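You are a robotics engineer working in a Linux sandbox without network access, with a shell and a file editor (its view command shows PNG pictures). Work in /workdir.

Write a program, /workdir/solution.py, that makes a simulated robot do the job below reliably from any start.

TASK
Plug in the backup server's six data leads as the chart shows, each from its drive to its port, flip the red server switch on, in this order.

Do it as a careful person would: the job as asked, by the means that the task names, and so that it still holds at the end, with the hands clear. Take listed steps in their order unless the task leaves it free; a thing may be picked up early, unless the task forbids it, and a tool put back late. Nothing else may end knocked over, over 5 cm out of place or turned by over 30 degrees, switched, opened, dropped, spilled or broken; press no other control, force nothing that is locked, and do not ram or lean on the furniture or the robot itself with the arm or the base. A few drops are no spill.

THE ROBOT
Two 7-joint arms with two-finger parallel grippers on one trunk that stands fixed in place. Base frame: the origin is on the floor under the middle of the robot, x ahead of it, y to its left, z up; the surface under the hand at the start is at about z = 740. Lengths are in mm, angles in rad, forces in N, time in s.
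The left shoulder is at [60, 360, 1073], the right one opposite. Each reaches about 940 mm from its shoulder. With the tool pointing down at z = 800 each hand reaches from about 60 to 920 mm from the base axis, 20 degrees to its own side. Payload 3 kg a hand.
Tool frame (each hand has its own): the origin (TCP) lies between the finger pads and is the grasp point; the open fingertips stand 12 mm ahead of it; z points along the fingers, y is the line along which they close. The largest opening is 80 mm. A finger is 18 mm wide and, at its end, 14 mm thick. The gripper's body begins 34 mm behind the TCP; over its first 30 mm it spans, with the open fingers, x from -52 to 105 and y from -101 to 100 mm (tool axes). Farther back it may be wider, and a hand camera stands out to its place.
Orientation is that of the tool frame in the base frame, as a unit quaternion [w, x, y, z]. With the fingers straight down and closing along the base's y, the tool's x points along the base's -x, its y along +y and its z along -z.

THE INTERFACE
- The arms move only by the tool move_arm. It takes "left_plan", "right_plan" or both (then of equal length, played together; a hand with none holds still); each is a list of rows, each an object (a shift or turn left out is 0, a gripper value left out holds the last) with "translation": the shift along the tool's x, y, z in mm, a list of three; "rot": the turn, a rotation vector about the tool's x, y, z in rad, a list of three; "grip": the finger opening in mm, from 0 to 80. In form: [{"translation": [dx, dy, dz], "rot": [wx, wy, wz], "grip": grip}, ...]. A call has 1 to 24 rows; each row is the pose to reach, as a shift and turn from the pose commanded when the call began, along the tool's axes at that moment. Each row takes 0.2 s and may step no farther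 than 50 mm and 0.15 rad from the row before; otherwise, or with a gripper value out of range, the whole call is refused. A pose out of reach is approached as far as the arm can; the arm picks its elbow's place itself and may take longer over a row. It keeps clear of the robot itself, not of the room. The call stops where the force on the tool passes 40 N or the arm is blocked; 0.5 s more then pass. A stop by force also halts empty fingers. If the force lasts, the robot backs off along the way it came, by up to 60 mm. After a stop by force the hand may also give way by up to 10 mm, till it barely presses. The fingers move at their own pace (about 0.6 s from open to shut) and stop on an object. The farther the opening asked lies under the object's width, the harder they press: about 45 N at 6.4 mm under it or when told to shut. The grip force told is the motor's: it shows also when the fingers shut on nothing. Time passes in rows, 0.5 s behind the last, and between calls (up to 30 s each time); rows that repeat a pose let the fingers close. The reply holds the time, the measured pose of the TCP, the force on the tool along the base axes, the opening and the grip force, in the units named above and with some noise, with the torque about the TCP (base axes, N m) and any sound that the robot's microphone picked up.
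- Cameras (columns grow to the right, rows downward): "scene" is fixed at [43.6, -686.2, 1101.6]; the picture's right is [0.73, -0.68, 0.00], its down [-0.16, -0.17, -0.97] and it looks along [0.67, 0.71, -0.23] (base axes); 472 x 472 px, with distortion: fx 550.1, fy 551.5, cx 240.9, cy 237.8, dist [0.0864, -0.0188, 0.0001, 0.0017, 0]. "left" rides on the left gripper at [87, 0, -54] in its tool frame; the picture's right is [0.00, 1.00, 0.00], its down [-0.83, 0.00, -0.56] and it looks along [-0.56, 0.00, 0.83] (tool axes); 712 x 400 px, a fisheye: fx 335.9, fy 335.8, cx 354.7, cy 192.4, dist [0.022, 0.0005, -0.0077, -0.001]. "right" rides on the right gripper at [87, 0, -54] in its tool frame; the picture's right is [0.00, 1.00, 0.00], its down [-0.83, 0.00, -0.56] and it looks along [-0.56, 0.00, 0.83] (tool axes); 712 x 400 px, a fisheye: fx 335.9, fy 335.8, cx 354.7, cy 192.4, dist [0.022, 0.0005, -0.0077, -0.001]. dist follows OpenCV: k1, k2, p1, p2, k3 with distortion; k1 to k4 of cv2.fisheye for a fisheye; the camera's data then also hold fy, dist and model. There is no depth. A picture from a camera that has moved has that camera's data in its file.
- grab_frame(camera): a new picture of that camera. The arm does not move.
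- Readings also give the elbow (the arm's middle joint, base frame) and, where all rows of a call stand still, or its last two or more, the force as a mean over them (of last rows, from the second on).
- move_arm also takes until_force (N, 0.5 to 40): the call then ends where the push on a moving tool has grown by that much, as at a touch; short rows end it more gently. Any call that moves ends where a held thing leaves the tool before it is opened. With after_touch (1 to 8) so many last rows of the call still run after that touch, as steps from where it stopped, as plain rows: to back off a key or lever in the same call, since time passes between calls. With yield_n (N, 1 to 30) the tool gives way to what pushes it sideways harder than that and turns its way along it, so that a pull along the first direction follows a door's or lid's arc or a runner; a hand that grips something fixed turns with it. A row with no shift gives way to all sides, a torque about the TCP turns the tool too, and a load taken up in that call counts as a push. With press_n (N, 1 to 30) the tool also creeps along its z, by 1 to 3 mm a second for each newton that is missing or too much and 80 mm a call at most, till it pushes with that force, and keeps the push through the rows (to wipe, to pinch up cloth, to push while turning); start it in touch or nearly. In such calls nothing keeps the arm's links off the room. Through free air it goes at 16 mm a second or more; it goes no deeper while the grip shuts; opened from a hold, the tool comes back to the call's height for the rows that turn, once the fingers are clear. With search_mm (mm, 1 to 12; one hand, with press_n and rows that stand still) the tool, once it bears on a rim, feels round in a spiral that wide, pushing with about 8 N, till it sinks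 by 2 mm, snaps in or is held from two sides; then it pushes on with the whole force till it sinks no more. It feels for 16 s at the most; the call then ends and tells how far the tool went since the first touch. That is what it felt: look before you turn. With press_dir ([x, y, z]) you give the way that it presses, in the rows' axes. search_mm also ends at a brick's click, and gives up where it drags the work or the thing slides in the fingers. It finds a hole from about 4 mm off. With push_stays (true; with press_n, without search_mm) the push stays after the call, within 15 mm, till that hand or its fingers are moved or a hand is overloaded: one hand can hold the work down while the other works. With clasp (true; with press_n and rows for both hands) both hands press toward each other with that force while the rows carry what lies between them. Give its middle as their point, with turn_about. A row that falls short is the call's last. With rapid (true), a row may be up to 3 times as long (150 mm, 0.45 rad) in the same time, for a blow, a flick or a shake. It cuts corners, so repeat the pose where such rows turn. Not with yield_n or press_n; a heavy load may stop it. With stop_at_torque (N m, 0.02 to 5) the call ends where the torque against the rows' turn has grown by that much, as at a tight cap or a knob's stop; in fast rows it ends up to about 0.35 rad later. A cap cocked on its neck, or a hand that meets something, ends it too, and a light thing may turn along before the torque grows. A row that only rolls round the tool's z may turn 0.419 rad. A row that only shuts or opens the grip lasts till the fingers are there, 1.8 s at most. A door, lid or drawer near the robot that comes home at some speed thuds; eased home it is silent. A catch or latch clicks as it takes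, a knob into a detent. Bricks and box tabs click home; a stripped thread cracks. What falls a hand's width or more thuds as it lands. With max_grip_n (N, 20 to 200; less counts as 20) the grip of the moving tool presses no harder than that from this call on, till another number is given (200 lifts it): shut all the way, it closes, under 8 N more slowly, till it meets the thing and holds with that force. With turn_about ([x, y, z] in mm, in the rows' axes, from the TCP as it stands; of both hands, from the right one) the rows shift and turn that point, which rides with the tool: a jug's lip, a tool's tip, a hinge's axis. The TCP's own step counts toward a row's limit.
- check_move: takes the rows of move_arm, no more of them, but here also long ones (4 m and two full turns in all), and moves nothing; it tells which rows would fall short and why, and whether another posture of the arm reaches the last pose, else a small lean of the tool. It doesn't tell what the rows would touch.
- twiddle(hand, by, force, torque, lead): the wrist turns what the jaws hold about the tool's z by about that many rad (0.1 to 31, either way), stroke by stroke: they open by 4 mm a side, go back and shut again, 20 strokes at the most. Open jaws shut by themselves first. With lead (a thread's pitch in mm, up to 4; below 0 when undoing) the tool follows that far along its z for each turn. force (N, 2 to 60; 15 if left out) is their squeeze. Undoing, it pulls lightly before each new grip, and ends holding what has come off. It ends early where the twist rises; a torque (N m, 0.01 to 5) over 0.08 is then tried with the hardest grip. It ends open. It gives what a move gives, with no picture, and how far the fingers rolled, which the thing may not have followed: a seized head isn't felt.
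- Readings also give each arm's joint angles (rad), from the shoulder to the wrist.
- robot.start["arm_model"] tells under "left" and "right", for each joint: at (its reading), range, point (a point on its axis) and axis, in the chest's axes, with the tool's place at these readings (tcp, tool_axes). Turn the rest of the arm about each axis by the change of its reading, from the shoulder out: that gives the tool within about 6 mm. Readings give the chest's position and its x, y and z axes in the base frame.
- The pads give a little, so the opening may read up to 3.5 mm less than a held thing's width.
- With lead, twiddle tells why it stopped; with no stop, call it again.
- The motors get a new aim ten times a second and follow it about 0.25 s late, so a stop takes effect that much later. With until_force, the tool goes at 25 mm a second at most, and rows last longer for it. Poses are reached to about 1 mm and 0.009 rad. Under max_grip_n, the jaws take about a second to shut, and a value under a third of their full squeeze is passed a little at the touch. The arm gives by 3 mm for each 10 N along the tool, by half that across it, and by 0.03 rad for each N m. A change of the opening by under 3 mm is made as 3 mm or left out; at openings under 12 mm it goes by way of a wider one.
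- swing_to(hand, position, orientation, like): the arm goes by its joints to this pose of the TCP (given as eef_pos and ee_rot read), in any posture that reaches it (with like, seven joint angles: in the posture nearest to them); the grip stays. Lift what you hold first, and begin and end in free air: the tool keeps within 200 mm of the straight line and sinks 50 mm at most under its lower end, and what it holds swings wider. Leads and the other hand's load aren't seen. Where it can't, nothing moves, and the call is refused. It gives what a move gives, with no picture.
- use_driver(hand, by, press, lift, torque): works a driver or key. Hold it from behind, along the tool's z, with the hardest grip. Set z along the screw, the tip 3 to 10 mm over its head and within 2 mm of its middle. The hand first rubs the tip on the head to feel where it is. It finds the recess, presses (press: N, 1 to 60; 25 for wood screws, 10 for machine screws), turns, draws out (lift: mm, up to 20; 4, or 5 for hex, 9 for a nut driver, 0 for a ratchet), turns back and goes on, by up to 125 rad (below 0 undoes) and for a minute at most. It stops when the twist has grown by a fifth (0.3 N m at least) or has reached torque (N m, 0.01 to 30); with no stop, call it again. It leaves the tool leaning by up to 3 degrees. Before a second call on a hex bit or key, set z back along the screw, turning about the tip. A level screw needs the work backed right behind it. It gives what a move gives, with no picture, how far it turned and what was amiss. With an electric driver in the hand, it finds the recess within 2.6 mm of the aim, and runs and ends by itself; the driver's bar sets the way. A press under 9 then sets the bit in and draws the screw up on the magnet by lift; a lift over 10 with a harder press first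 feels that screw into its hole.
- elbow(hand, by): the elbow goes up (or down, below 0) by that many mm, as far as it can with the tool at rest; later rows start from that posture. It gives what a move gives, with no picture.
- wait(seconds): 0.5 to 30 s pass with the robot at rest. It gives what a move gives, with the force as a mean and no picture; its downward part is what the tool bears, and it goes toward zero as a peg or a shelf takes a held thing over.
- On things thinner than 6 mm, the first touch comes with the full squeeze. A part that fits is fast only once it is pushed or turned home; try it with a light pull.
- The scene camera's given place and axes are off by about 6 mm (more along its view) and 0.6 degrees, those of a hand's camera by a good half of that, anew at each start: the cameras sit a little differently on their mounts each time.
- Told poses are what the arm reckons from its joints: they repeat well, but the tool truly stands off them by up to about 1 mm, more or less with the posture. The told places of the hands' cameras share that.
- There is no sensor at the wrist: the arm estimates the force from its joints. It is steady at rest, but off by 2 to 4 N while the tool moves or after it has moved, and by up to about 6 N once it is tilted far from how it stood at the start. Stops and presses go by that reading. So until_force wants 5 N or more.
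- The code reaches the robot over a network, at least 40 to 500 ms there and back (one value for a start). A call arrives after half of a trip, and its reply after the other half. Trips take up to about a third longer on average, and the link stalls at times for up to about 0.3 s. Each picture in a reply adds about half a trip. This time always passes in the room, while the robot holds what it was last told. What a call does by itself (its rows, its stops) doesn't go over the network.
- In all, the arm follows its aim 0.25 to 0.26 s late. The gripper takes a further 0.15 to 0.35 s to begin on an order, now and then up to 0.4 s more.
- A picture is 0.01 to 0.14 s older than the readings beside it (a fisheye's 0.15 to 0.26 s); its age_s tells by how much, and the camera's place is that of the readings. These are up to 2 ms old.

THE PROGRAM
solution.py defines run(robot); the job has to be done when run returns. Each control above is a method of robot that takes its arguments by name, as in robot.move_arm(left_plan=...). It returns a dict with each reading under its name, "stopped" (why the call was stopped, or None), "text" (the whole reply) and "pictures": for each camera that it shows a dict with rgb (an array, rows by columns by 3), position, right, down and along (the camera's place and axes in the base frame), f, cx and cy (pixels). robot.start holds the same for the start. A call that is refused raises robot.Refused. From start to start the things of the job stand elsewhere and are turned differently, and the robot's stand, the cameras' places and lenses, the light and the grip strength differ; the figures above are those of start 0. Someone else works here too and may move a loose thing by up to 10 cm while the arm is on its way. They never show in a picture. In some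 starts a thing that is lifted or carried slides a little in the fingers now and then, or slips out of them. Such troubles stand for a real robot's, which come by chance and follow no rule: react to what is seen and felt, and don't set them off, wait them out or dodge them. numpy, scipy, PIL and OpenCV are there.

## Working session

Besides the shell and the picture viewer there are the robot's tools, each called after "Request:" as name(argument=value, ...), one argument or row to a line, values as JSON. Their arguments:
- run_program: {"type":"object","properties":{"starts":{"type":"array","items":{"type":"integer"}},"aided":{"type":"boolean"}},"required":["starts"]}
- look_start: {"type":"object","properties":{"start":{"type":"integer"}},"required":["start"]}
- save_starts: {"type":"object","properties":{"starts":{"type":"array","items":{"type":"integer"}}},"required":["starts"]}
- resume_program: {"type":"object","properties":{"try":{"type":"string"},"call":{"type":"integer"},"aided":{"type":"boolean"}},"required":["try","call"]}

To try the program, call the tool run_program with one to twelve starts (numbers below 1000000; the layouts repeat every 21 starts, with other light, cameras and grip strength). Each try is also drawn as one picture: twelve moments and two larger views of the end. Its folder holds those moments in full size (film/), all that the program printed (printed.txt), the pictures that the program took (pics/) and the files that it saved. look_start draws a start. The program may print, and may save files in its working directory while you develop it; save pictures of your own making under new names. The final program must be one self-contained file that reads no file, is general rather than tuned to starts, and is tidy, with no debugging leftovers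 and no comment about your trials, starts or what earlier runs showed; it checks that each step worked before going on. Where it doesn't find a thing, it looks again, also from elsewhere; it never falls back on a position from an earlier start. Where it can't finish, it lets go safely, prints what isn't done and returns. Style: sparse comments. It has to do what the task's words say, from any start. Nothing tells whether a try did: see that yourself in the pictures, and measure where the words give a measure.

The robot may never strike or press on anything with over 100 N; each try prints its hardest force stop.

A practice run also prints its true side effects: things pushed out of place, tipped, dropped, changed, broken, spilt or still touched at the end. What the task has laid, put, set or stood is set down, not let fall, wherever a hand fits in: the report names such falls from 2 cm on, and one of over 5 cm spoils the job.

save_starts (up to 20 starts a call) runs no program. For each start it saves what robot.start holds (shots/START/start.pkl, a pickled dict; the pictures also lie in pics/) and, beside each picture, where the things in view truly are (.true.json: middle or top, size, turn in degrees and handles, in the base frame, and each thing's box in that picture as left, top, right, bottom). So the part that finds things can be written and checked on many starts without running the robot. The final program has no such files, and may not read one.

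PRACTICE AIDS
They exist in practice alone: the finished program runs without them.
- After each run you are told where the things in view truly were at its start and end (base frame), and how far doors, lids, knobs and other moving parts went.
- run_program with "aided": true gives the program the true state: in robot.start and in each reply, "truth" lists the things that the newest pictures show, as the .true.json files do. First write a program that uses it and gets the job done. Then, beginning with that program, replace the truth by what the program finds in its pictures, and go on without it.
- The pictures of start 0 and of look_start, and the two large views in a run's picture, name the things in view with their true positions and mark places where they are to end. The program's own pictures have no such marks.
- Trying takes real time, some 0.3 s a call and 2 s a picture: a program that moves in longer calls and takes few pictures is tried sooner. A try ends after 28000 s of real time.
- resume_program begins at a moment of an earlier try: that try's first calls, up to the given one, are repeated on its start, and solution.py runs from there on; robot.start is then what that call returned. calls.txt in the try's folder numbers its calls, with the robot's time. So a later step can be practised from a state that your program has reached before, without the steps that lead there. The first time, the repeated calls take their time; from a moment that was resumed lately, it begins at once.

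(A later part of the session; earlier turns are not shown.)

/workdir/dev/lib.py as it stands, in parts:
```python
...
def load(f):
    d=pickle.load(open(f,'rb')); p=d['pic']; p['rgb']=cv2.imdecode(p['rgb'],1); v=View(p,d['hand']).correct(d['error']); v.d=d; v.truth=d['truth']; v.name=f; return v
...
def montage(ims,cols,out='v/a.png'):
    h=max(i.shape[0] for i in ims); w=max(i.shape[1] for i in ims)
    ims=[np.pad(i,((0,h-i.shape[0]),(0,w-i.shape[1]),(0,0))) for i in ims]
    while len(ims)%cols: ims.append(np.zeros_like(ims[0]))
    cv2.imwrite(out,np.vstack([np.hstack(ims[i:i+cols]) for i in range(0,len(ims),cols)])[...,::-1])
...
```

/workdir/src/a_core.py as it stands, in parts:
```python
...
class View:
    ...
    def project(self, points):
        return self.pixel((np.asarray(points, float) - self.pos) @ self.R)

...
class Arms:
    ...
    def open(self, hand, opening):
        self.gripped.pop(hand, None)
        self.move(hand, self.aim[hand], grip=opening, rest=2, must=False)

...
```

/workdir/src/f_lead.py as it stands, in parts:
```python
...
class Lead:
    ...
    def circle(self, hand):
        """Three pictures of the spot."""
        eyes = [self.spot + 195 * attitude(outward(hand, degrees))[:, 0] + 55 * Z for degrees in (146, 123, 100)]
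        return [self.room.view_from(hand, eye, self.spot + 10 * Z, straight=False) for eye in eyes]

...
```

```bash
cd /workdir; sed -n 300,600p src/f_lead.py
```

```text
            arms.shift(hand, 60 * grip_axes(R, grip)[0], step=20)
            raise Setback(f"the hanging {self.colour} plug was missed")
        self.caught.add(hand)
        self.inspect(hand)

    def between_fingers(self, hand, plug):
        view = self.arms.look(hand)
        image = edge_map(view, self.colour)
        ray, axes = unit(plug.origin - view.pos), grip_axes(self.arms.aim[hand][1], self.ends[hand].grip)
        shifts = lattice(np.arange(-4, 19, 2), np.arange(-5, 5.1, 0.5), np.arange(-6, 4.1, 0.5)) @ [ray, axes[1], axes[2]]
        return fit_plug([(view, image)], slide_plug(view, image, plug, shifts), [2, 2, 2, 0.02, 0.02, 0.02], (3, 2, 2))[0]

    def inspect(self, hand):
        """See how the plug sits in the fingers."""
        view = self.arms.look(hand)
        image, tool, wide = edge_map(view, self.colour), self.arms.tool_of(view), self.ends[hand].wide
        plug = tool.carry(Frame(self.held[hand].origin * [1, 0, 1], grip_frame(wide, lean_of(self.held[hand])).R))

        def clear_of_pads(points):
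            x, y, z = tool.local(points).T
            return (abs(y) < 4) | ((z + 54) / (87 - x) > 66 / 78 + 0.02)

        ray, axes = unit(plug.origin - view.pos), grip_axes(tool.R, self.held[hand])
        shifts = lattice([0], np.arange(-1, 1.1, 0.5), np.arange(-8, 8.1, 0.5)) @ [ray, axes[1], axes[2]]
        spread = [0.6, 1.5, 2, 0.02, 0.01, 0.01] if wide else [1.5, 0.6, 2, 0.01, 0.02, 0.01]
        plug, _ = fit_plug([(view, image)], slide_plug(view, image, plug, shifts, clear_of_pads), spread, (4, 3, 2, 2), clear_of_pads)
        self.held[hand] = tool.inner(plug)
        return view

    def abreast(self, hand):
        return self.spot + [0, 110 * OUT[hand], 160], attitude(outward(hand), 25 * DEG)

    def come_abreast(self, must=True):
        """Bring the hands side by side, the lower one first out from under the other, with the lead slack."""
        arms = self.arms
        lower, upper = sorted(HANDS, key=lambda h: arms.aim[h][0][2])
        below, above = arms.aim[lower][0], arms.aim[upper][0]
        if above[2] > 1200:
            out = max(130 + OUT[lower] * (above - below)[1], 0)
            arms.shift(lower, out * OUT[lower] * Y + (15 + 0.35 * out) * Z, step=25, must=False)
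        arms.travel({h: [self.abreast(h)] for h in HANDS}, step=25, must=must)

    def let_hang(self, hand):
        """With both ends held: bring one hand under the other and let its plug go."""
        arms, holder = self.arms, OTHER[hand]
        if arms.aim[hand][0][2] > arms.aim[holder][0][2] - 200:
            self.come_abreast()
            low = self.spot + 25 * Z, attitude(outward(hand, 105), np.clip(lean_of(self.held[hand]), LEAN, 70 * DEG))
            arms.travel({hand: [low], holder: [self.hang_pose(holder)]}, step=25)
        arms.open(hand, 50)
        arms.move(hand, (self.spot + [30, 130 * OUT[hand], 30], attitude(outward(hand, 110), LEAN)), step=30)

    def fetch(self):
        """Get each end into its hand, in the grip that its socket needs."""
        for _ in range(10):
            holders = sorted(self.arms.gripped, key=lambda h: self.arms.aim[h][0][2])
            unready = [h for h in holders if not self.ready(h, 6)]
            if not holders:
                self.pick()
            elif len(holders) == 1:
                self.hoist(holders[0])
                self.catch(OTHER[holders[0]])
            elif unready:
                self.let_hang(unready[0])
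            else:
                return
        raise Setback(f"the {self.colour} plugs could not be gripped well")

    def over(self, hand, height, shift=0.0):
        """The hand's pose that has the tip of its plug so high over the socket."""
        end = self.ends[hand]
        return tool_for(end.plug(height).nudged(shift, 0 * Z), self.held[hand], end.heading)

    def aside(self):
        """Where the port's hand waits while the other is at the drive."""
        p = self.server(70, self.drive.socket[1] + 200 * OUT[self.porter], 1040)
        reach = p - [60, 360 * OUT[self.porter], 1040]
        return p - max(np.linalg.norm(reach) - 750, 0) * unit(reach), attitude(outward(self.porter))

    def to_drive(self):
        arms, driver = self.arms, self.driver
        self.come_abreast()
        high = self.over(driver, 130)
        upright = high[0], attitude(outward(driver), 20 * DEG)
        if self.drive.wide and arms.reaches(driver, (upright[0] + 15 * X, upright[1])):
            high = upright
        arms.travel({driver: [high], self.porter: [self.aside()]}, step=30, rest=1)
        self.room.follow([arms.look(h) for h in HANDS])
        arms.move(driver, self.over(driver, 100), self.over(driver, 20), step=25, rest=2)

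    def to_port(self):
        arms, hand, front = self.arms, self.porter, self.server.R[:, 0]
        arms.move(hand, (self.over(hand, 210)[0] - 70 * front, attitude(self.port.heading, 10 * DEG)), step=30, rest=1)
        self.room.follow([arms.look(hand)])
        arms.move(hand, self.over(hand, 70, -70 * front), step=30)
        arms.move(hand, self.over(hand, 20), step=15, rest=2)

    def depth(self, hand):
        tip = Frame(*self.arms.pose(hand))(self.held[hand](TIP * Z))
        return (self.ends[hand].socket - self.server.local(tip))[2]

    def press(self, hand, rock=0.0, **options):
        """Push the plug down, rocking it about its tip if asked, and ease off again; tells whether it snapped in."""
        arms, since = self.arms, len(self.arms.sounds)
        free = arms.force(hand)
        rows = [{"rot": [0, rock * min(1, (i + 1) / 3), 0]} for i in range(8)]
        if rock:
            options["turn_about"] = self.held[hand](TIP * Z).tolist()
        arms.call("move_arm", **{hand + "_plan": rows}, press_dir=(-arms.aim[hand][1][2]).tolist(), **options)
        arms.settle(hand)
        arms.shift(hand, (arms.force(hand) - free) * [0.2, 0.2, 0.3], rest=1, must=False)
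        arms.settle(hand)
        return arms.heard("snap", since)

    def port_offset(self, view):
        """Where the picture that shows the plug has its port: along and across the line of sight."""
        server, count = refit_server([view], self.server)
        off = (server(self.port.socket) - self.server(self.port.socket)) @ attitude(self.port.heading)[:, :2]
        return off * [0.5, 1] * (count >= 50)

    def seat(self, hand):
        """Press the plug home from where it hovers, feeling for the mouth if need be; tells whether it snapped in."""
        across = self.server.R[:, 1]
        start = self.arms.aim[hand][0] @ across
        snapped = self.press(hand, press_n=25) or self.depth(hand) < 14 and self.press(hand, press_n=28, search_mm=2.5)
        for rock in (-5, 10, -15):
            if not snapped and 2 < self.depth(hand) < 14 and abs(self.arms.aim[hand][0] @ across - start) < 5:
                snapped = self.press(hand, rock * DEG, press_n=30)
        return snapped

    def recheck(self, hand):
        """Inspect the held plug; where it seems to have slid, look again against another background."""
        arms, before, (p, R) = self.arms, self.held[hand], self.arms.aim[hand]
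        view = self.inspect(hand)
        if np.linalg.norm(self.held[hand].origin - before.origin) > 3:
            arms.move(hand, (p - 40 * R[:, 2], R), step=15, rest=2)
            self.held[hand] = before
            self.inspect(hand)
            arms.move(hand, self.over(hand, 20), step=15)
        return view

    def insert(self, hand):
        """Try for the socket's mouth, mainly along the line of sight, where the plug's place is least sure."""
        arms, end = self.arms, self.ends[hand]
        for probe in PROBES:
            view = self.recheck(hand)
            if not self.ready(hand, 12):
                break
            shift = attitude(end.heading)[:, :2] @ (probe + self.port_offset(view) if end is self.port else probe)
            arms.move(hand, self.over(hand, 8, shift), self.over(hand, 2, shift), step=8, rest=2)
            end.seated, end.since = self.seat(hand), len(arms.sounds)
            if end.seated:
                return self.leave(hand)
            astray = self.depth(hand) > 14
            p, R = arms.aim[hand]
            arms.move(hand, (p + (15 + max(self.depth(hand), 0)) * Z, R), self.over(hand, 20), step=8, rest=2)
            if astray:
                break
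        self.caught.discard(hand)
        raise Setback(f"the {self.colour} plug did not go in")

    def rise(self, hand, clear, onward=0.0):
        """Take an empty hand up by way of a clear place, dodging any lead that hooks on to it."""
        arms, R = self.arms, self.arms.aim[hand][1]
        back, side = -R[:, 2] * [1, 1, 0], R[:, 1]
        for dodge in (0 * Z, 70 * back, 50 * side + 30 * back, -50 * side + 30 * back, -40 * back):
            start = clear + dodge
            if dodge.any() and self.room.clearance((start, R)) < 5:
                continue
            top = start + max(1070 - start[2], 0) * (Z + 0.1 * back)
            out = top + np.clip(350 - OUT[hand] * top[1], 0, onward) * OUT[hand] * Y
            arms.move(hand, (clear, R), (start, R), (top, R), (out, R), step=25, until_force=11, must=False)
            if not arms.read["stopped"]:
                break
        self.room.park(hand)

    def leave(self, hand):
        """Let go of a seated plug and draw back from it."""
        arms, end = self.arms, self.ends[hand]
        arms.open(hand, end.width + 14)
        arms.settle(hand)
        p, R = arms.aim[hand]
        self.rise(hand, p + 35 * Z if end.wide else p - 45 * R[:, 2])

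    def unplug(self, hand):
        """Pull the only seated plug out again, so that the other end can be caught as it hangs."""
        arms, end = self.arms, self.ends[hand]
        if OTHER[hand] in arms.gripped:
            arms.move(OTHER[hand], self.aside(), step=30)
        end.seated = self.shown(end, self.room.overview(hand))
        if not end.seated:
            return
        p, R = end.pose()
        arms.swing(hand, ((p - 60 * R[:, 2]) * [1, 1, 0] + 1050 * Z, attitude(heading_of(R), 15 * DEG)), grip=end.width + 14)
        arms.move(hand, (p - 24 * R[:, 2], R), step=30, until_force=15)
        if not self.take(hand, (p, R), end.plug()):
            raise Setback(f"the seated {self.colour} plug was not taken")
        since = len(arms.sounds)
        end.seated = not (arms.shift(hand, 30 * Z, step=3, must=False) or arms.heard("pop", since))
        if end.seated:
            raise Setback(f"the {self.colour} plug would not come out")
        if not arms.shift(hand, 150 * Z, step=20, until_force=11, must=False) and arms.read["stopped"]:
            arms.move(hand, (p + 25 * Z, R), step=20, until_force=15, must=False)
            arms.open(hand, end.width + 14)
            raise Setback(f"the hand hooked a lead while it pulled the {self.colour} plug")

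    def withdraw(self):
        """Get both hands up into free air after a setback."""
        arms = self.arms
        for hand in HANDS:
            p, R = arms.aim[hand]
            if hand in arms.gripped and self.ends[hand].seated:
                self.leave(hand)
            elif hand not in arms.gripped:
                arms.open(hand, np.clip(arms.width(hand), 30, 80))
                self.rise(hand, self.room.off_shelf(p - 40 * R[:, 2] * (p[2] < 1000), R)[0], 250)
            elif arms.outstretched(hand):
                arms.swing(hand, (p + [-70, 40 * OUT[hand], 30], R))
            elif 800 < p[2] < 930:
                p, R = self.room.off_shelf(p, R)
                arms.move(hand, (p, R), (p * [1, 1, 0] + 930 * Z, R), step=25, must=False)

    def set_down(self):
        """Lay what the hands still hold on the table in front of the server."""
        arms = self.arms
        holders = list(arms.gripped)
        arms.gripped = {}
        if len(holders) == 2:
            self.come_abreast(must=False)
        for height, options in ((1000, {}), (TABLE + 28, {"until_force": 11})) if holders else ():
            poses = {h: [(self.server(-150, 125 * OUT[h], height), attitude(self.server.yaw))] for h in holders}
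            arms.travel(poses, step=20, must=False, **options)
        for hand in holders:
            arms.open(hand, 50)
        self.withdraw()

    def shown(self, end, views):
        """Whether the pictures between them show the plug all the way down in its socket."""
        plug, covers = end.plug(), []
        for view in views:
            if self.colour == "white":
                image = np.clip(view.rgb.min(2) / 30 - 1.5, 0, 1) * (view.rgb.min(2) > 0.65 * view.rgb.max(2))
            else:
                image = hue_map(view.rgb, self.colour)
            toward = unit((view.pos - plug.origin) * [1, 1, 0])
            bands = [lattice([7], [-3, 0, 3], [z - 1.5, z + 1.5]) @ [toward, np.cross(Z, toward), Z] for z in (-7, 0, 7)]
            covers.append([sample(image, view.project(plug.origin + band)).mean() for band in bands])
        return np.max(covers, 0).min() > (0.45 if self.arms.heard("pop", end.since) else 0.15)

    def connect(self, others):
        """Seat both ends, from whatever state the lead is in."""
        for attempt in range(6):
            try:
                if attempt:
                    self.withdraw()
                self.choose_side(others)
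                if self.port.seated and not self.drive.seated:
                    self.unplug(self.porter)
                if self.drive.seated and not self.port.seated and not self.ready(self.porter):
                    self.unplug(self.driver)
                if not self.drive.seated:
                    self.fetch()
                    self.to_drive()
                    self.insert(self.driver)
                if not self.port.seated:
                    self.to_port()
                    self.insert(self.porter)
                return
            except Setback as why:
                self.trouble = why
        self.set_down()
```

```bash
cd /workdir; cat src/c_plug.py src/d_room.py src/e_room.py
```

```text
# A plug's own axes: from the middle of its body along its width, its thickness, and toward its tip.
SIGNS = np.array([[a, b, c] for a in (-1, 1) for b in (-1, 1) for c in (-1, 1)])
BODY = np.vstack([SIGNS * half for half in ([8.4, 4.7, 10.7], [7.2, 5.95, 10.7], [7.2, 4.7, 11.9])])
BLADE = np.vstack([SIGNS * [6, 2.25, 3.5] + 15.5 * Z, SIGNS[1::2] * [5.1, 1.3, 20.9]])
TAIL = ((-14, 3.3), (-17, 2.8), (-22, 2.0), (-26, 2.0))
TIP, SEAT = 21.0, 8.0


def silhouette(view, corners):
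    """Points along a convex part's outline in a picture, with the outward normals there."""
    uv = view.project(corners).astype(np.float32)
    ring = cv2.convexHull(uv, returnPoints=False)[:, 0]
    points, normals = [], []
    for a, b in zip(ring, np.roll(ring, -1)):
        count = int(np.linalg.norm(corners[b] - corners[a]) / 2)
        points += [corners[a] + (k + 0.5) / count * (corners[b] - corners[a]) for k in range(count)]
        normals += [(uv[b] - uv[a])[::-1] * [1, -1]] * count
    return np.array(points), unit(normals)


def plug_outline(view, plug, blade=False):
    """The outline of a plug's body and tail, and of its blade if asked."""
    across = unit(np.cross(plug.R[:, 2], plug.origin - view.pos))
    sideways = unit(view.project(plug.origin + across) - view.project(plug.origin))
    tail = np.array([plug(along * Z) + sign * radius * across for along, radius in TAIL for sign in (1, -1)])
    root = np.array([plug(along * Z) + sign * 4.5 * across for along in (-12, -30) for sign in (1, -1)])
    parts = [(*silhouette(view, plug(BODY)), (root, plug(BLADE))), (tail, np.array([sideways, -sideways] * len(TAIL)), (plug(BODY),))]
    if blade:
        parts.append((*silhouette(view, plug(BLADE)), (plug(BODY),)))
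    shown = [~np.any([within(view.project(other), view.project(points) + 1.5 * normals) for other in others], 0)
             for points, normals, others in parts]
    return [np.vstack([part[k][keep] for part, keep in zip(parts, shown)]) for k in (0, 1)]


def within(corners, uv):
    """Which pixels lie in the corners' convex hull."""
    hull = cv2.convexHull(corners.astype(np.float32))[:, 0]
    normals = (np.roll(hull, -1, 0) - hull)[:, ::-1] * [1, -1]
    return (((uv[:, None] - hull) * normals).sum(-1) <= 0).all(1)


def plug_edges(view, image, plug, reach, keep=None):
    """The outline's points, where their edges lie in the image, the normals and the edges' strengths."""
    points, normals = plug_outline(view, plug, image.ndim == 3)
    if keep:
        shown = keep(points)
        points, normals = points[shown], normals[shown]
    uv = view.project(points)
    steps = np.arange(-reach - 1.5, reach + 1.51, 0.5)
    cut = sample(image, uv[:, None] + steps[:, None] * normals[:, None])
    drop = (cut[:, :-6] + cut[:, 1:-5] + cut[:, 2:-4] - cut[:, 4:-2] - cut[:, 5:-1] - cut[:, 6:]) / 3
    if drop.ndim == 3:
        drop = np.linalg.norm(drop, axis=2)
    steps = steps[3:-3]
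    best = (drop * (1 - 0.3 * (steps / reach) ** 2)).argmax(1)
    near = np.maximum(drop, 0) ** 2 * (abs(steps - steps[best][:, None]) <= 1) + 1e-12
    offset = (near * steps).sum(1) / near.sum(1)
    return points, uv + offset[:, None] * normals, normals, drop[range(len(best)), best] * view.inside(uv)


def fit_plug(sights, start, spread, reaches=(7, 5, 4, 3, 2, 2), keep=None):
    """Fit a plug to (view, image) pairs; also tells, for each, the share of the outline that is seen there."""
    basis, x = np.kron(np.eye(2), start.R), np.zeros(6)
    for reach in reaches:
        plug = start.nudged(*(basis @ x).reshape(2, 3))
        slopes, misfits, shares = [], [], []
        for view, image in sights:
            points, uv, normals, strength = plug_edges(view, image, plug, reach, keep)
            misfit, J, _ = edge_terms(view, plug, points, uv, normals)
            slopes.append(J[strength > 0.25] @ basis)
            misfits.append(misfit[strength > 0.25])
            shares.append(np.mean(np.clip(2 * strength, 0, 1) / (1 + (misfit / 1.2) ** 4)))
        x = x + solve(np.vstack(slopes), np.concatenate(misfits), x, np.array(spread), reach / 3)
    return start.nudged(*(basis @ x).reshape(2, 3)), np.array(shares)


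def contrast(view):
    """The picture scaled so that any plain edge counts as one."""
    return cv2.GaussianBlur(np.sqrt(view.rgb.astype(np.float32)), (0, 0), 0.7) / 2


def table_map(view, colour):
    """How much each pixel looks like a lead of this colour lying on the table."""
    if colour != "white":
        return hue_map(view.rgb, colour)
    rgb = cv2.GaussianBlur(view.rgb, (0, 0), 0.7)
    rise = np.log((rgb.min(2) + 8.0) / (cv2.medianBlur(rgb.min(2), 81) + 8.0)).astype(np.float32)
    top = np.maximum(cv2.dilate(rise, np.ones((5, 5))), 0.2)
    return np.clip(2 * rise / top - 0.4, 0, 1) * (rgb.min(2) > 0.7 * rgb.max(2))


def edge_map(view, colour):
    """Planes in which a plug's outline shows against any background."""
    return contrast(view) if colour == "white" else np.dstack([contrast(view), 0.7 * hue_map(view.rgb, colour)])


def slide_plug(view, image, plug, shifts, keep=None):
    """The plug moved by that of the shifts which lays its outline best on the edges."""
    points, normals = plug_outline(view, plug, True)
    shown = keep(points) if keep else slice(None)
    uv, normals = view.project(points[shown] + shifts[:, None]), normals[shown]
    drop = sample(image, uv - normals) - sample(image, uv + normals)
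    score = np.sqrt(np.minimum(np.linalg.norm(drop, axis=-1), 1.5)) + 2 * drop[..., 3:].sum(-1)
    return plug.nudged(shifts[(score.mean(1) - 0.01 * abs(shifts @ plug.R[:, 2])).argmax()], 0 * Z)


def lattice(*axes):
    return np.stack(np.meshgrid(*axes), -1).reshape(-1, len(axes))


def change_map(view, empty):
    """How much each pixel differs from a picture of the same place without the plug."""
    pixels = np.stack(np.meshgrid(*map(np.arange, view.rgb.shape[1::-1])), -1)
    uv = empty.project(view.pos + 500 * view.rays(pixels)).astype(np.float32)
    now, then = (cv2.GaussianBlur(v.rgb.astype(np.float32), (0, 0), 0.8) + 5 for v in (view, empty))
    then = cv2.remap(then, uv[..., 0], uv[..., 1], cv2.INTER_LINEAR, borderMode=cv2.BORDER_REPLICATE)
    then *= np.median(now / then, (0, 1))
    box = np.ones((3, 3))
    sure = np.maximum(now - cv2.dilate(then, box), cv2.erode(then, box) - now).max(2)
    change = np.linalg.norm(now - then, axis=2)
    level = np.maximum(cv2.dilate(change, np.ones((4, 4))), 14)
    return np.clip(2 * change / level - 0.5, 0, 1) * np.clip(cv2.dilate(cv2.blur(sure, (3, 3)), box) / 4 - 1, 0, 1)


def lying_plugs(view, colour, allowed):
    """The plugs of a colour on the table, best first, as (share of the outline seen, frame)."""
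    image = table_map(view, colour)
    corner, size, pitch = np.array([1000.0, 760.0, TABLE + 10]), (760, 370), 2.0
    flat = view.flat(corner, -pitch * Y, -pitch * X, size, image)
    cols, rows = np.meshgrid(np.arange(-21, 22), np.arange(-21, 22))
    turns = np.arange(0, 360, 15) * DEG
    scores = []
    for yaw in turns:
        a, w, _ = np.moveaxis(np.stack([-pitch * rows, -pitch * cols, 0 * rows], -1) @ turn(Z * yaw), -1, 0)
        body = (abs(a) < 10.5) & (abs(w) < 7)
        ring = (abs(w) > 13) & (abs(w) < 19) & (abs(a) < 20) | (a > 27) & (a < 34) & (abs(w) < 14)
        tail = (a < -15) & (a > -34) & (abs(w) < 2.5)
        bank = (a < -20) & (a > -34) & (abs(w) > 7) & (abs(w) < 13)
        fat, thin = (cv2.filter2D(flat, -1, (on / on.sum() - off / off.sum()).astype(np.float32))
                     for on, off in ((body, ring), (tail, bank)))
        scores.append(np.maximum(fat, 0) * np.clip(thin + 0.3, 0, 1))
    cols, rows = np.meshgrid(*map(np.arange, size))
    places = corner - pitch * (rows[..., None] * X + cols[..., None] * Y)
    score, found = np.max(scores, 0) * allowed(places), []
    for _ in range(5):
        at = np.unravel_index(score.argmax(), score.shape)
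        if score[at] < 0.2:
            break
        axis = turn(Z * turns[np.argmax([s[at] for s in scores])]) @ X
        start = Frame(places[at] - 4 * Z, np.array([np.cross(Z, axis), Z, axis]).T)
        scale = view.f[0] / np.linalg.norm(start.origin - view.pos)
        reaches = [max(2, round(mm * scale)) for mm in (5, 4, 3, 2, 1)]
        plug, shares = fit_plug([(view, image)], start, [5, 0.7, 5, 0.03, 0.3, 0.03], reaches)
        found.append((np.sqrt(score[at] * shares[0]), plug))
        score[np.linalg.norm(places - places[at], axis=2) < 20] = 0
    return sorted(found, key=lambda f: -f[0])


def cord_map(view, image, near):
    scale = view.f[0] / np.linalg.norm(near - view.pos)
    return cv2.GaussianBlur(image, (0, 0), 1.5 * scale) - cv2.GaussianBlur(image, (0, 0), 6 * scale)


def cord_bend(masks, plug):
    """How the cord stands off the hanging plug's axis at the height of the gripper's body."""
    grid = lattice(*[np.arange(-15, 15.1, 1.5)] * 2, [0]) @ plug.R.T
    bends = grid + 66 * (Z - plug.R[:, 2] * plug.R[2, 2])
    s = np.linspace(0.3, 1.15, 10)[:, None, None]
    cords = plug.origin - (20 + 58 * s) * plug.R[:, 2] + s ** 1.6 * bends
    score = np.mean([sample(cord_map(view, image, plug.origin), view.project(cords)) for view, image in masks], (0, 1))
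    return bends[(score - 0.003 * np.linalg.norm(grid, axis=1)).argmax()]


def hanging_plug(masks, edges, near, span):
    """The plug that hangs about there, and the shares of its outline seen in each picture."""
    places = near + lattice(*[np.arange(-s, s + 1, 3.0) for s in span])
    cords, vote = [cord_map(*mask, near) for mask in masks], 0
    for view, image in masks:
        scale = view.f[0] / np.linalg.norm(near - view.pos)
        small, wide, large = (cv2.blur(image, (int(a * scale), int(b * scale))) for a, b in ((13, 22), (40, 22), (30, 60)))
        vote = vote + sample(small - 0.6 * wide - 0.6 * large, view.project(places))
    axes = unit(lattice(*[np.arange(-1.2, 1.21, 0.08)] * 2, [-1]))
    starts = []
    for _ in range(6):
        at = vote.argmax()
        tails = places[at] - axes[:, None] * np.array([20, 27, 34])[:, None]
        cord = sum(sample(c, view.project(tails)).mean(1) for (view, _), c in zip(masks, cords))
        starts.append((vote[at] + 1.5 * cord.max(), places[at], axes[cord.argmax()]))
        vote[np.linalg.norm(places - places[at], axis=1) < 15] = -np.inf
    spread, fits = [10, 10, 10, 0.3, 0.3, 0.5], []
    for _, place, axis in sorted(starts, key=lambda s: -s[0])[:2]:
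        width = unit(np.cross(Y, axis))
        R = np.array([width, np.cross(axis, width), axis]).T
        for twist in np.arange(0, 180, 22.5) * DEG:
            rough, _ = fit_plug(masks, Frame(place, R @ turn(Z * twist)), spread[:5] + [0.05], (7, 5, 4))
            fits.append(fit_plug(edges, rough, spread, (4, 3, 2, 2)))
    return fit_plug(edges, max(fits, key=lambda f: f[1].sum())[0], spread, (3, 2, 2, 2))


HAND_BOXES = [((-9, -30, -34), (9, 30, 12)), ((-20, -101, -100), (20, 101, -34)), ((-53, -21, -89), (-25, 21, -47)),
              ((77, -21, -79), (109, 21, -47)), ((-55, -55, -320), (55, 55, -100))]
HAND_POINTS = np.vstack([lattice(*[np.linspace(a, b, (b - a) // 10 + 2) for a, b in zip(*box)]) for box in HAND_BOXES])
FINGER_BOXES = [((-12, -80, -60), (12, 80, 14))]
CHART_BOXES = [((0, -215, -120), (20, 215, 280))]
LEAN = 48 * DEG


def gap(pose, frame, boxes):
    """How far a hand in this pose stays from the boxes."""
    points = frame.local(Frame(*pose)(HAND_POINTS))
    return min(np.linalg.norm(points - np.clip(points, low, high), axis=1).min() for low, high in boxes)


def hidden(eye, places, frame, boxes):
    """Which places lie in or behind the boxes."""
    eye = frame.local(eye)
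    rays = frame.local(places) - eye + 1e-6
    covered = False
    for low, high in boxes:
        a, b = (low - eye - 3) / rays, (high - eye + 3) / rays
        covered = covered | (np.minimum(a, b).max(-1).clip(0) < np.maximum(a, b).min(-1).clip(None, 1))
    return covered


def table_edge(view, side):
    """How far the table reaches to one side: up to where its strips stop looking alike."""
    strips = np.median(view.flat(np.array([950.0, 380 * side, TABLE]), 4 * side * Y, -4 * X, (100, 150)), 0)
    for i in range(8, 92):
        inner, outer = np.median(strips[i - 8:i], 0), np.median(strips[i:i + 8], 0)
        if np.linalg.norm(outer - inner) > 0.22 * np.linalg.norm(inner):
            break
    return side * (392.0 + 4 * i)


def grip_frame(wide, lean):
    """Where a plug sits in the tool's frame when it is gripped by its width, or else by its thickness."""
    axis, near = np.array([np.sin(lean), 0, np.cos(lean)]), np.array([np.cos(lean), 0, -np.sin(lean)])
    return Frame(7.5 * axis - 5 * near, np.array([Y, -near, axis] if wide else [near, Y, axis]).T)


def lean_of(grip):
    return np.arctan2(grip.R[0, 2], grip.R[2, 2])


def grip_axes(R, grip):
    """For a tool with these axes: the ways from its plug toward the camera, across the fingers, and toward the tip."""
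    return (R @ turn(Y * lean_of(grip))).T


def tool_for(plug, grip, heading=0.0):
    """The hand's pose that has a plug in this grip; of the two, the one nearer to the heading."""
    both = [plug.R @ np.diag([s, s, 1]) @ grip.R.T for s in (1, -1)]
    R = min(both, key=lambda R: abs(wrap(heading_of(R) - heading)))
    return plug.origin - R @ grip.origin, R
class Room:
    """The robot with what it knows of the server and the chart."""

    def __init__(self, robot):
        self.arms = Arms(robot)
        self.server = self.chart = self.edges = None

    def park(self, *hands):
        """Take empty hands up to their own sides, with the elbows upright."""
        for hand in hands:
            y = np.clip(OUT[hand] * self.server.origin[1] + 350, 350, 460) if self.server else 350
            self.arms.swing(hand, (np.array([470.0, y * OUT[hand], 1070.0]), attitude(0, -8 * DEG)))

    def clearance(self, pose):
        to_shelf = 30 + self.inward(Frame(*pose)(HAND_POINTS)).min()
        return min(gap(pose, self.server, SERVER_BOXES), gap(pose, self.chart, CHART_BOXES), to_shelf)

    def inward(self, places):
        """How far places lie within the table's side edges."""
        return np.minimum(self.edges[0] - places[..., 1], places[..., 1] - self.edges[1])

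    def off_shelf(self, p, R):
        """The pose, moved in as far as is needed to have the whole hand over the table."""
        return p - np.sign(p[1]) * max(10 - self.inward(Frame(p, R)(HAND_POINTS)).min(), 0) * Y, R

    def view_from(self, hand, eye, target, straight=True):
        pose = self.arms.facing(hand, eye, target)
        if straight:
            self.arms.move(hand, pose, rest=2, must=False)
        else:
            self.arms.swing(hand, pose, rest=0)
        return self.arms.look(hand)

    def survey(self):
        """Find the server and the chart, calibrate the cameras on the labels, and read the chart."""
        arms = self.arms
        server = spot_server([arms.look(h) for h in HANDS])
        self.park(*HANDS)
        self.edges = [table_edge(arms.look(h), OUT[h]) for h in HANDS]
        for hand, y in (("left", 100), ("right", -150), ("right", 0)):
            if server is None:
                server = spot_server([self.view_from(hand, np.array([430, y, 1120]), np.array([600, y, TABLE]))])
                self.park(hand)
        if server is None:
            raise Setback("the server was not found")
        views, boards = [], []
        for hand in HANDS:
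            o = OUT[hand]
            for eye, target in (((50, 250 * o, 940), (80, 60 * o, 820)), ((0, 60 * o, 1000), (110, 40 * o, 840)),
                                ((-150, 40 * o, 860), (0, 20 * o, 795)), ((-170, 20 * o, 960), (40, 0, 800))):
                views.append(self.view_from(hand, *server(eye, target)))
                if len(views) < 3:
                    server = align_server(views, server)
            boards.append(self.view_from(hand, *server((-110, 70 * o, 1020), (300, 70 * o, 975))))
            self.park(hand)
        self.server, arms.error, share = calibrate(views, align_server(views, server, 5))
        if share < 0.1:
            raise Setback("the server's labels were not found")
        labels = views[2:4] + views[6:]
        for hand in HANDS * 2:
            view = boards.pop(0).correct(arms.error[hand])
            self.chart = find_chart(view, self.server) or self.chart
            rows = self.chart and read_chart(view, self.chart, labels, self.server)
            if rows:
                return rows
            middle = self.chart(0, 0, 125) if self.chart else self.server(300, 200 * OUT[hand], 975)
            boards.append(self.view_from(hand, middle + [-390, 0, 70], middle))
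            self.park(hand)
        raise Setback("the chart could not be read")

    def follow(self, views):
        """Keep up with the server, which a taut lead can drag along."""
        server, count = refit_server(views, self.server, 5)
        for rough in (self.server, spot_server(views) or self.server):
            other, more = refit_server(views, align_server(views, rough), 5)
            if more > 1.3 * count + 15:
                server, count = other, more
        if count < 50:
            raise Setback("the server is no longer seen in its place")
        server.origin[2] = self.server.origin[2]
        if np.linalg.norm(server(*PORTS, *DRIVES) - self.server(*PORTS, *DRIVES), axis=1).max() > 5:
            self.server.origin, self.server.R = server.origin, server.R

    def overview(self, *hands):
        """Pictures that between them show every socket."""
        views = []
        for hand in hands:
            o = OUT[hand]
            for eye, target in (((-170, 70 * o, 920), (30, 40 * o, 810)), ((-110, 190 * o, 980), (60, 40 * o, 820)),
                                ((-70, 90 * o, 1060), (110, 50 * o, 850))):
                views.append(self.view_from(hand, *self.server(eye, target)))
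            self.park(hand)
        self.follow(views)
        return views

    @contextmanager
    def pinched(self, hand, side):
        """Pinch a side wall of the server's case; gives a function that raises its front by so much."""
        arms, R = self.arms, attitude(self.server.yaw + np.pi)
        p = self.server(WALL * [1, side, 1]) + 12 * Z

        def lift(height):
            pose = p + self.server.R @ [0.2 * height, 0, height], R @ turn(-Y * 0.2 * height * DEG)
            arms.move(hand, pose, step=2, rest=2, must=False)

        arms.swing(hand, (p + 240 * Z, R), grip=12)
        arms.move(hand, (p + 20 * Z, R), step=35, rest=1)
        arms.move(hand, (p, R), step=3, until_force=8, must=False)
        arms.move(hand, arms.aim[hand], grip=0, rest=2)
        try:
            yield lift
        finally:
            lift(-4)
            arms.open(hand, 12)

    def lamp_lit(self, hand):
        view = self.arms.look(hand)
        lamp, housing = sample(view.rgb[..., 1].astype(float), view.project(self.server(LAMP, LAMP + 9 * Y)))
        return lamp > housing + 80

    def switch_on(self):
        """Press the rocker's raised end with the fingertips' edge; tells whether the server came on."""
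        arms, hand, R = self.arms, "right", attitude(self.server.yaw, 15 * DEG)
        on, since = False, len(arms.sounds)
        for back, force in ((0, 15), (1.5, 25), (-1.5, 35)):
            touch = self.server(ROCKER + back * X) - 12 * R[:, 2] - 9 * R[:, 0]
            arms.move(hand, (touch + 90 * Z + 40 * R[:, 0], R), (touch + 4 * Z, R), step=25, grip=0, rest=2)
            arms.move(hand, (touch - (5 + force / 4) * Z, R), step=2, rest=2, until_force=force, must=False)
            arms.move(hand, (touch + 60 * Z, R), step=15, rest=2)
            on = self.lamp_lit(hand)
            if on:
                break
        self.park(hand)
        return on or arms.heard("click", since)
```

```bash
cd /workdir; cat dev/wev.py; cat dev/lib.py; cat dev/rec.py; ls v | head -50; nproc
```

```text
exec(open('/workdir/dev/lib.py').read())
import os,multiprocessing as mp
EDGE={}
def job(f):
    r=os.path.dirname(f); st=pickle.load(open(r+'/state.pk','rb')); v=load(f); d=pickle.load(open(f,'rb'))
    tr=[t for t in d['truth'] or [] if t['name']=='white plug' and t['centre'][2]<770]
    server,chart=Frame(*st['server']),Frame(*st['chart']); off,ax=st['mount'][d['hand']]; R=v.told[1]@ax.T; tool=Frame(v.told[0]-R@off,R)
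    def allowed(pl):
        free=(pl[...,0]>300)&(pl[...,0]<900)&(pl[...,1]<500)&(pl[...,1]>-600)
        return free&~np.any([hidden(v.pos,pl,*s) for s in ((server,SERVER_BOXES),(chart,CHART_BOXES),(tool,FINGER_BOXES))],0)
    out=[]
    for s,p in lying_plugs(v,'white',allowed):
        e=min([np.linalg.norm((p.origin-t['centre'])[:2]) for t in tr]+[999])
        out.append((float(s),float(e),p.origin.round().tolist()))
    return f,out
if len(sys.argv)>2: exec(open(sys.argv[2]).read())
fs=[f for r in sorted(glob.glob('runs/03[79]*')+glob.glob('runs/04[03]*')) for f in sorted(glob.glob(r+'/*_wsearch.pk'))[:10]+sorted(glob.glob(r+'/*_wpick.pk')+glob.glob(r+'/*_whome_in.pk'))[:6]]
with mp.Pool(2) as P: res=P.map(job,fs)
pickle.dump(res,open(sys.argv[1],'wb'))
T=np.array([s for f,o in res for s,e,p in o if e<12]); F=np.array([s for f,o in res for s,e,p in o if e>30])
print(len(fs),'pics'); b=[0.3,0.4,0.5,0.6,0.7,0.8,0.9,1.1]; print('true ',np.histogram(T,b)[0]); print('false',np.histogram(F,b)[0])
import glob,pickle,time,sys,os
exec(''.join(open(f).read() for f in sorted(glob.glob('/workdir/src/*.py'))))
np.set_printoptions(precision=2,suppress=True,linewidth=170)
def old(f,h=None): return View(pickle.load(open(f,'rb'))['pic'],h)

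def load(f):
    d=pickle.load(open(f,'rb')); p=d['pic']; p['rgb']=cv2.imdecode(p['rgb'],1); v=View(p,d['hand']).correct(d['error']); v.d=d; v.truth=d['truth']; v.name=f; return v
def state(run):
    d=pickle.load(open(run+'/state.pk','rb')); return Frame(*d['server']),Frame(*d['chart']),d
def montage(ims,cols,out='v/a.png'):
    h=max(i.shape[0] for i in ims); w=max(i.shape[1] for i in ims)
    ims=[np.pad(i,((0,h-i.shape[0]),(0,w-i.shape[1]),(0,0))) for i in ims]
    while len(ims)%cols: ims.append(np.zeros_like(ims[0]))
    cv2.imwrite(out,np.vstack([np.hstack(ims[i:i+cols]) for i in range(0,len(ims),cols)])[...,::-1])
def shown(v,s=1):
    im=cv2.resize(np.ascontiguousarray(v.rgb[::-1,::-1]),None,fx=s,fy=s,interpolation=cv2.INTER_AREA); cv2.putText(im,v.name.split('/')[-1][:-3],(5,16),0,0.5,(255,255,0),1); return im
def draw(v,plug,half=60,s=3,img=None,col=(255,0,255)):
    c=v.project(plug.origin); x0,y0=np.clip((c-half).astype(int),0,np.array(v.rgb.shape[1::-1])-2*half)
    src=v.rgb if img is None else np.repeat((img*255).astype(np.uint8)[...,None],3,2)
    im=cv2.resize(src[y0:y0+2*half,x0:x0+2*half],None,fx=s,fy=s,interpolation=cv2.INTER_CUBIC)
    for p in v.project(plug_outline(v,plug,True)[0]): cv2.circle(im,tuple((((p-[x0,y0])+.5)*s-.5).round().astype(int).tolist()),1,col,-1)
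    return np.ascontiguousarray(im[::-1,::-1])
def versus(plug,truth,colour):
    ts=[t for t in truth or [] if t['name']==colour+' plug']
    if not ts: return 'no truth'
    c=plug(0.5*Z); t=min(ts,key=lambda t:np.linalg.norm(t['centre']-c)); w=plug.R[:,0]
    return f"d{(c-t['centre']).round(1)} yaw{wrap(np.arctan2(w[1],w[0])-t['yaw']*DEG,np.pi)/DEG:.0f} tilt{np.arccos(-plug.R[2,2])/DEG:.0f}/{t['tilt']}"
import pickle as _pk, time as _time, traceback as _tb
np.set_printoptions(precision=1,suppress=True,linewidth=200)
_n=[0]; TAG=['']; TRUTH=[None]; COL=['']; LAST=[None]
CAP=[2400]
_log=open('log.txt','w',buffering=1)
def note(*a): _log.write('   # '+' '.join(map(str,a))+'\n')
def _look(self,hand):
    r=self.robot.grab_frame(camera=hand); p=dict(r['pictures'][hand]); v=View(p,hand).correct(self.error[hand])
    p['rgb']=cv2.imencode('.png',v.rgb)[1]; _n[0]+=1; TRUTH[0]=v.truth=r.get('truth'); v.name=f'{_n[0]:03d}{hand[0]}_{COL[0][:1]}{TAG[0]}'
    L=LAST[0]; held={h:(f.origin,f.R) for h,f in L.held.items()} if L else {}
    _pk.dump(dict(pic=p,hand=hand,error=self.error[hand],truth=v.truth,poses={h:self.pose(h) for h in HANDS},widths={h:self.width(h) for h in HANDS},time=self.read['time'],colour=COL[0],held=held,spot=L.spot if L else None,wide={h:e.wide for h,e in L.ends.items()} if L else None),open(v.name+'.pk','wb'))
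    return v
Arms.look=_look
def things(name): return [t for t in TRUTH[0] or [] if t['name']==name]
def versus(plug):
    ts=things(COL[0]+' plug')
    if not ts: return 'no truth'
    c=plug(0.5*Z); t=min(ts,key=lambda t:np.linalg.norm(t['centre']-c)); w=plug.R[:,0]
    return f"d{(c-t['centre']).round(1)} yaw{wrap(np.arctan2(w[1],w[0])-t['yaw']*DEG,np.pi)/DEG:.0f} tilt{np.arccos(np.clip(-plug.R[2,2],-1,1))/DEG:.0f}/{t['tilt']}"
_call=Arms.call; _calls=[0]
def _logged(self,name,**a):
    if self.read['time']>CAP[0]: raise KeyError('dev cap')
    try: return _call(self,name,**a)
    finally:
        r=self.read; hs=[h for h in HANDS if h+'_plan' in a or a.get('hand')==h]
        extra=[l for l in r['text'].split('\n') if not l.startswith(('left_','right_','chest','time','left joints','right joints'))]
        for h in hs or ['']:
            if h:
                p,R=self.pose(h)
                _log.write(f"{r['time']:6.1f} {COL[0][:1]}{TAG[0]} {name[:4]} {h[0]} p{p.round().astype(int)} hd{heading_of(R)/DEG:.0f} ln{np.arccos(np.clip(-R[2,2],-1,1))/DEG:.0f} w{self.width(h)} F{np.round(r[h+'_wrist_force']).astype(int)} el{np.round(r[h+'_elbow']).astype(int)} q{np.round(r[h+'_joint angles'],1)} {' | '.join(extra)}\n")
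            else: _log.write(f"{r['time']:6.1f} {TAG[0]} {name} {' | '.join(extra)}\n")
Arms.call=_logged
def _tagged(cls,name):
    f=getattr(cls,name)
    def g(self,*a,**k):
        old=TAG[0]; TAG[0]=name
        if cls is Lead: COL[0]=self.colour; LAST[0]=self
        if name=='leave' and a[0]==self.driver and not self.drive.wide:
            self.arms.look(self.porter); cv2.imwrite(f'{_n[0]:03d}_scene.png',self.arms.robot.grab_frame(camera='scene')['pictures']['scene']['rgb'][...,::-1])
        if name=='connect': note('LEAD',self.colour)
        try:
            r=f(self,*a,**k)
            if name=='hanging': note('HANG',_n[0],(r[0].origin-self.spot).round(),versus(r[0]),'bend',r[1].round())
            if name=='inspect':
                h=a[0]; off=self.ends[h].grip.inner(self.held[h]); note('HELD',_n[0],h,'off',off.origin.round(1),'lean',round(np.arctan2(self.held[h].R[0,2],self.held[h].R[2,2])/DEG),'w',self.arms.width(h),self.ready(h),versus(self.arms.tool_of(r).carry(self.held[h])))
            if name=='twist_for': note('TWIST',round(r/DEG))
            if name=='between_fingers': note('AROUND',_n[0],'moved',(grip_axes(self.arms.aim[a[0]][1],self.ends[a[0]].grip)@(r.origin-a[1].origin)).round(1),versus(r))
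            if name=='press': note('PRESS',a[0],{x:round(y,2) for x,y in k.items()},r,'depth',round(self.depth(a[0]),1))
            if name=='on_table': note('TABLE',_n[0],[(round(float(s),2),p.origin[:2].round().tolist(),versus(p)) for s,p in r[:3]])
            if name=='port_offset': note('PORT',r.round(1))
            if name=='shown': note('SHOWN',self.colour,a[0].socket,r)
            if name=='survey':
                _pk.dump(dict(server=(self.server.origin,self.server.R),chart=(self.chart.origin,self.chart.R),error=self.arms.error,mount=self.arms.mount,rows=r),open('state.pk','wb'))
            return r
        except Setback as e:
            if not hasattr(e,'seen'): e.seen=1; note('SETBACK',name,e)
            raise
        finally: TAG[0]=old
    setattr(cls,name,g)
for _name in [n for n in 'on_table search home_in pick draw_out hoist hanging twist_for between_fingers catch inspect let_hang to_drive to_port press port_offset insert rise leave withdraw unplug shown set_down connect'.split() if hasattr(Lead,n)]: _tagged(Lead,_name)
for _name in [n for n in 'survey switch_on overview'.split() if hasattr(Room,n)]: _tagged(Room,_name)
_fit=fit_plug
def fit_plug(sights,*a,**k):
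    r=_fit(sights,*a,**k)
    if len(sights)==4: note('NEAR',_n[0],r[1].round(2).tolist(),versus(r[0]))
    return r
_hp=hanging_plug
def hanging_plug(*a):
    r=_hp(*a); note('shares',r[1].round(2).tolist(),versus(r[0])); return r
_reach=Arms.reaches
def _reaches(self,hand,*poses):
    r=_reach(self,hand,*poses)
    if not r: note('REACH',r,hand,poses[-1][0].round(),self.robot.check_move(**{hand+'_plan':self.rows(hand,poses)})['text'][:400].replace('\n',' | '))
    _calls[0]+=1
    return r
Arms.reaches=_reaches
_follow=Room.follow
def follow(self,views):
    old=Frame(self.server.origin.copy(),self.server.R.copy()); s,n=refit_server(views,old,5); r=_follow(self,views)
    note('FOLLOW',_n[0],'n',n,'d',(s(DRIVES[2])-old(DRIVES[2])).round(1),(s(PORTS[2])-old(PORTS[2])).round(1),'yaw',round((s.yaw-old.yaw)/DEG,2),'MOVED %s'%(self.server.origin-old.origin).round(1) if (self.server.origin!=old.origin).any() else ''); return r
Room.follow=follow
def restore(robot,run,shot=None,row=None):
    """dev: rebuild the state of an earlier try"""
    d=_pk.load(open(f'/workdir/runs/{run}/state.pk','rb'))
    arms=Arms.__new__(Arms); arms.robot=robot; arms.read=robot.start; arms.aim={h:arms.pose(h) for h in HANDS}; arms.error=d['error']; arms.mount=d['mount']; arms.sounds=[]
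    arms.gripped={h:arms.width(h) for h in HANDS if 1<arms.width(h)<19}
    room=Room.__new__(Room); room.arms=arms; room.server=Frame(*d['server']); room.chart=Frame(*d['chart']); room.rows=d['rows']
    _pk.dump(d,open('state.pk','wb'))
    if shot is None: return room,None
    import glob; s=_pk.load(open(glob.glob(f'/workdir/runs/{run}/{shot:03d}*.pk')[0],'rb'))
    lead=Lead(room,*[r for r in d['rows'] if r[0]==s['colour']][0]); lead.held={h:Frame(*f) for h,f in s['held'].items()}; LAST[0]=lead; COL[0]=lead.colour
    return room,lead
a.png
b.png
h0.png
scenes0.png
scenes1.png
w0.pk
2
```

```bash
cd /workdir; cat > /tmp/wf.py <<'E'
exec(open('/workdir/dev/lib.py').read())
res=pickle.load(open(sys.argv[1],'rb')); lo=float(sys.argv[2])
F=sorted([(s,f,p) for f,o in res for s,e,p in o if e>30 and s>lo],key=lambda x:-x[0])
ims=[]
for s,f,p in F[:40]:
    v=load(f); c=v.project(np.array(p,float)); half=35
    x0,y0=np.clip((c-half).astype(int),0,np.array(v.rgb.shape[1::-1])-2*half)
    im=cv2.resize(v.rgb[y0:y0+2*half,x0:x0+2*half],None,fx=2.5,fy=2.5,interpolation=cv2.INTER_CUBIC)
    cv2.circle(im,tuple(((c-[x0,y0])*2.5).astype(int).tolist()),2,(255,0,255),-1)
    cv2.putText(im,f"{s:.2f} {f.split('/')[1][9:]}",(2,12),0,0.45,(255,255,0),1); ims.append(im)
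montage(ims,8)
E
python3 /tmp/wf.py v/w0.pk 0.68
```

```text
(no output)
```

View /workdir/v/a.png

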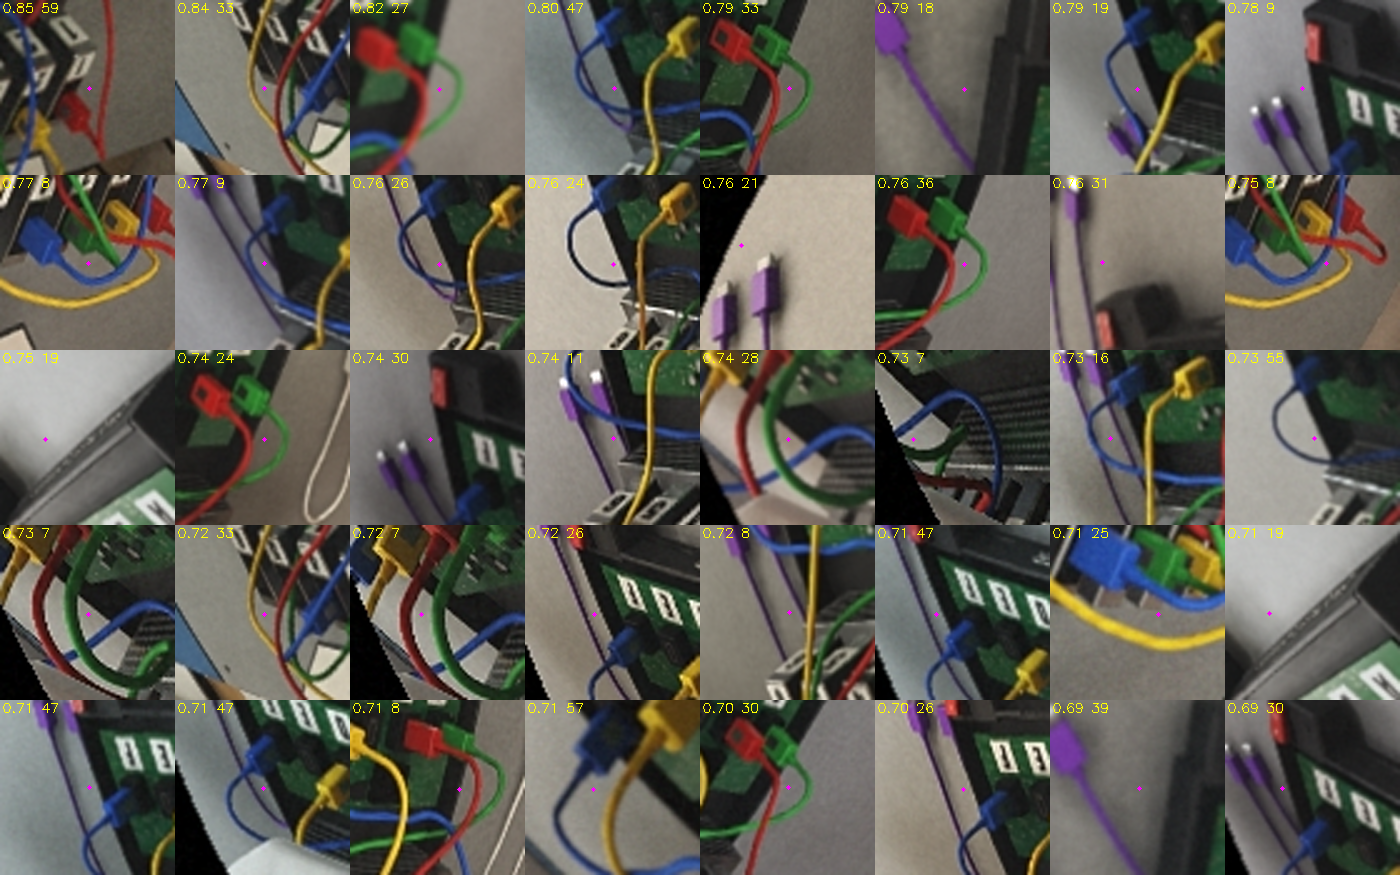

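```bash
cd /workdir; cat > /tmp/o1.py <<'E'
from scipy.ndimage import percentile_filter
PC=int(os.environ.get('PC',75)); WIN=int(os.environ.get('WIN',21))
def table_map(view, colour):
    rgb = cv2.GaussianBlur(view.rgb, (0, 0), 0.7)
    pale = rgb.min(2)
    ground = cv2.resize(percentile_filter(pale[2::4, 2::4], PC, WIN), pale.shape[::-1])
    rise = np.log((pale + 8.0) / (ground + 8.0)).astype(np.float32)
    top = np.maximum(cv2.dilate(rise, np.ones((5, 5))), 0.2)
    return np.clip(2 * rise / top - 0.4, 0, 1) * (pale > 0.7 * rgb.max(2))
E
PC=75 python3 dev/wev.py v/w1.pk /tmp/o1.py; PC=85 python3 dev/wev.py v/w2.pk /tmp/o1.py;  PC=75 WIN=31 python3 dev/wev.py v/w3.pk /tmp/o1.py
```

```text
156 pics
true  [19 22 35 51 51 40  4]
false [75 70 82 34  8  1  0]
156 pics
true  [13 23 27 39 34 25  2]
false [68 62 63 17  5  0  0]
156 pics
true  [19 25 41 49 49 41  3]
false [68 77 74 30 13  2  0]
```

```bash
cd /workdir; cat > /tmp/wd.py <<'E'
exec(open('/workdir/dev/lib.py').read())
a,b=[dict(pickle.load(open(f,'rb'))) for f in sys.argv[1:3]]
rows=[]
for f in a:
    for s,e,p in a[f]:
        if e<12 and s>0.55:
            m=max([s2 for s2,e2,p2 in b[f] if np.linalg.norm(np.subtract(p,p2))<10]+[0]); rows.append((s-m,s,m,f,p))
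rows.sort(key=lambda r:-r[0]); print(np.percentile([r[0] for r in rows],[10,50,75,90]))
ims=[]
for d,s,m,f,p in rows[:32]:
    v=load(f); c=v.project(np.array(p,float)); half=45
    x0,y0=np.clip((c-half).astype(int),0,np.array(v.rgb.shape[1::-1])-2*half)
    im=cv2.resize(v.rgb[y0:y0+2*half,x0:x0+2*half],None,fx=2,fy=2,interpolation=cv2.INTER_CUBIC)
    cv2.circle(im,tuple(((c-[x0,y0])*2).astype(int).tolist()),1,(255,0,255),-1)
    cv2.putText(im,f"{s:.2f} {m:.2f} {f.split('/')[1][9:]}",(2,12),0,0.45,(255,0,0),1); ims.append(im)
montage(ims,8)
E
python3 /tmp/wd.py v/w0.pk v/w1.pk
```

```text
[0.01 0.05 0.11 0.22]
```

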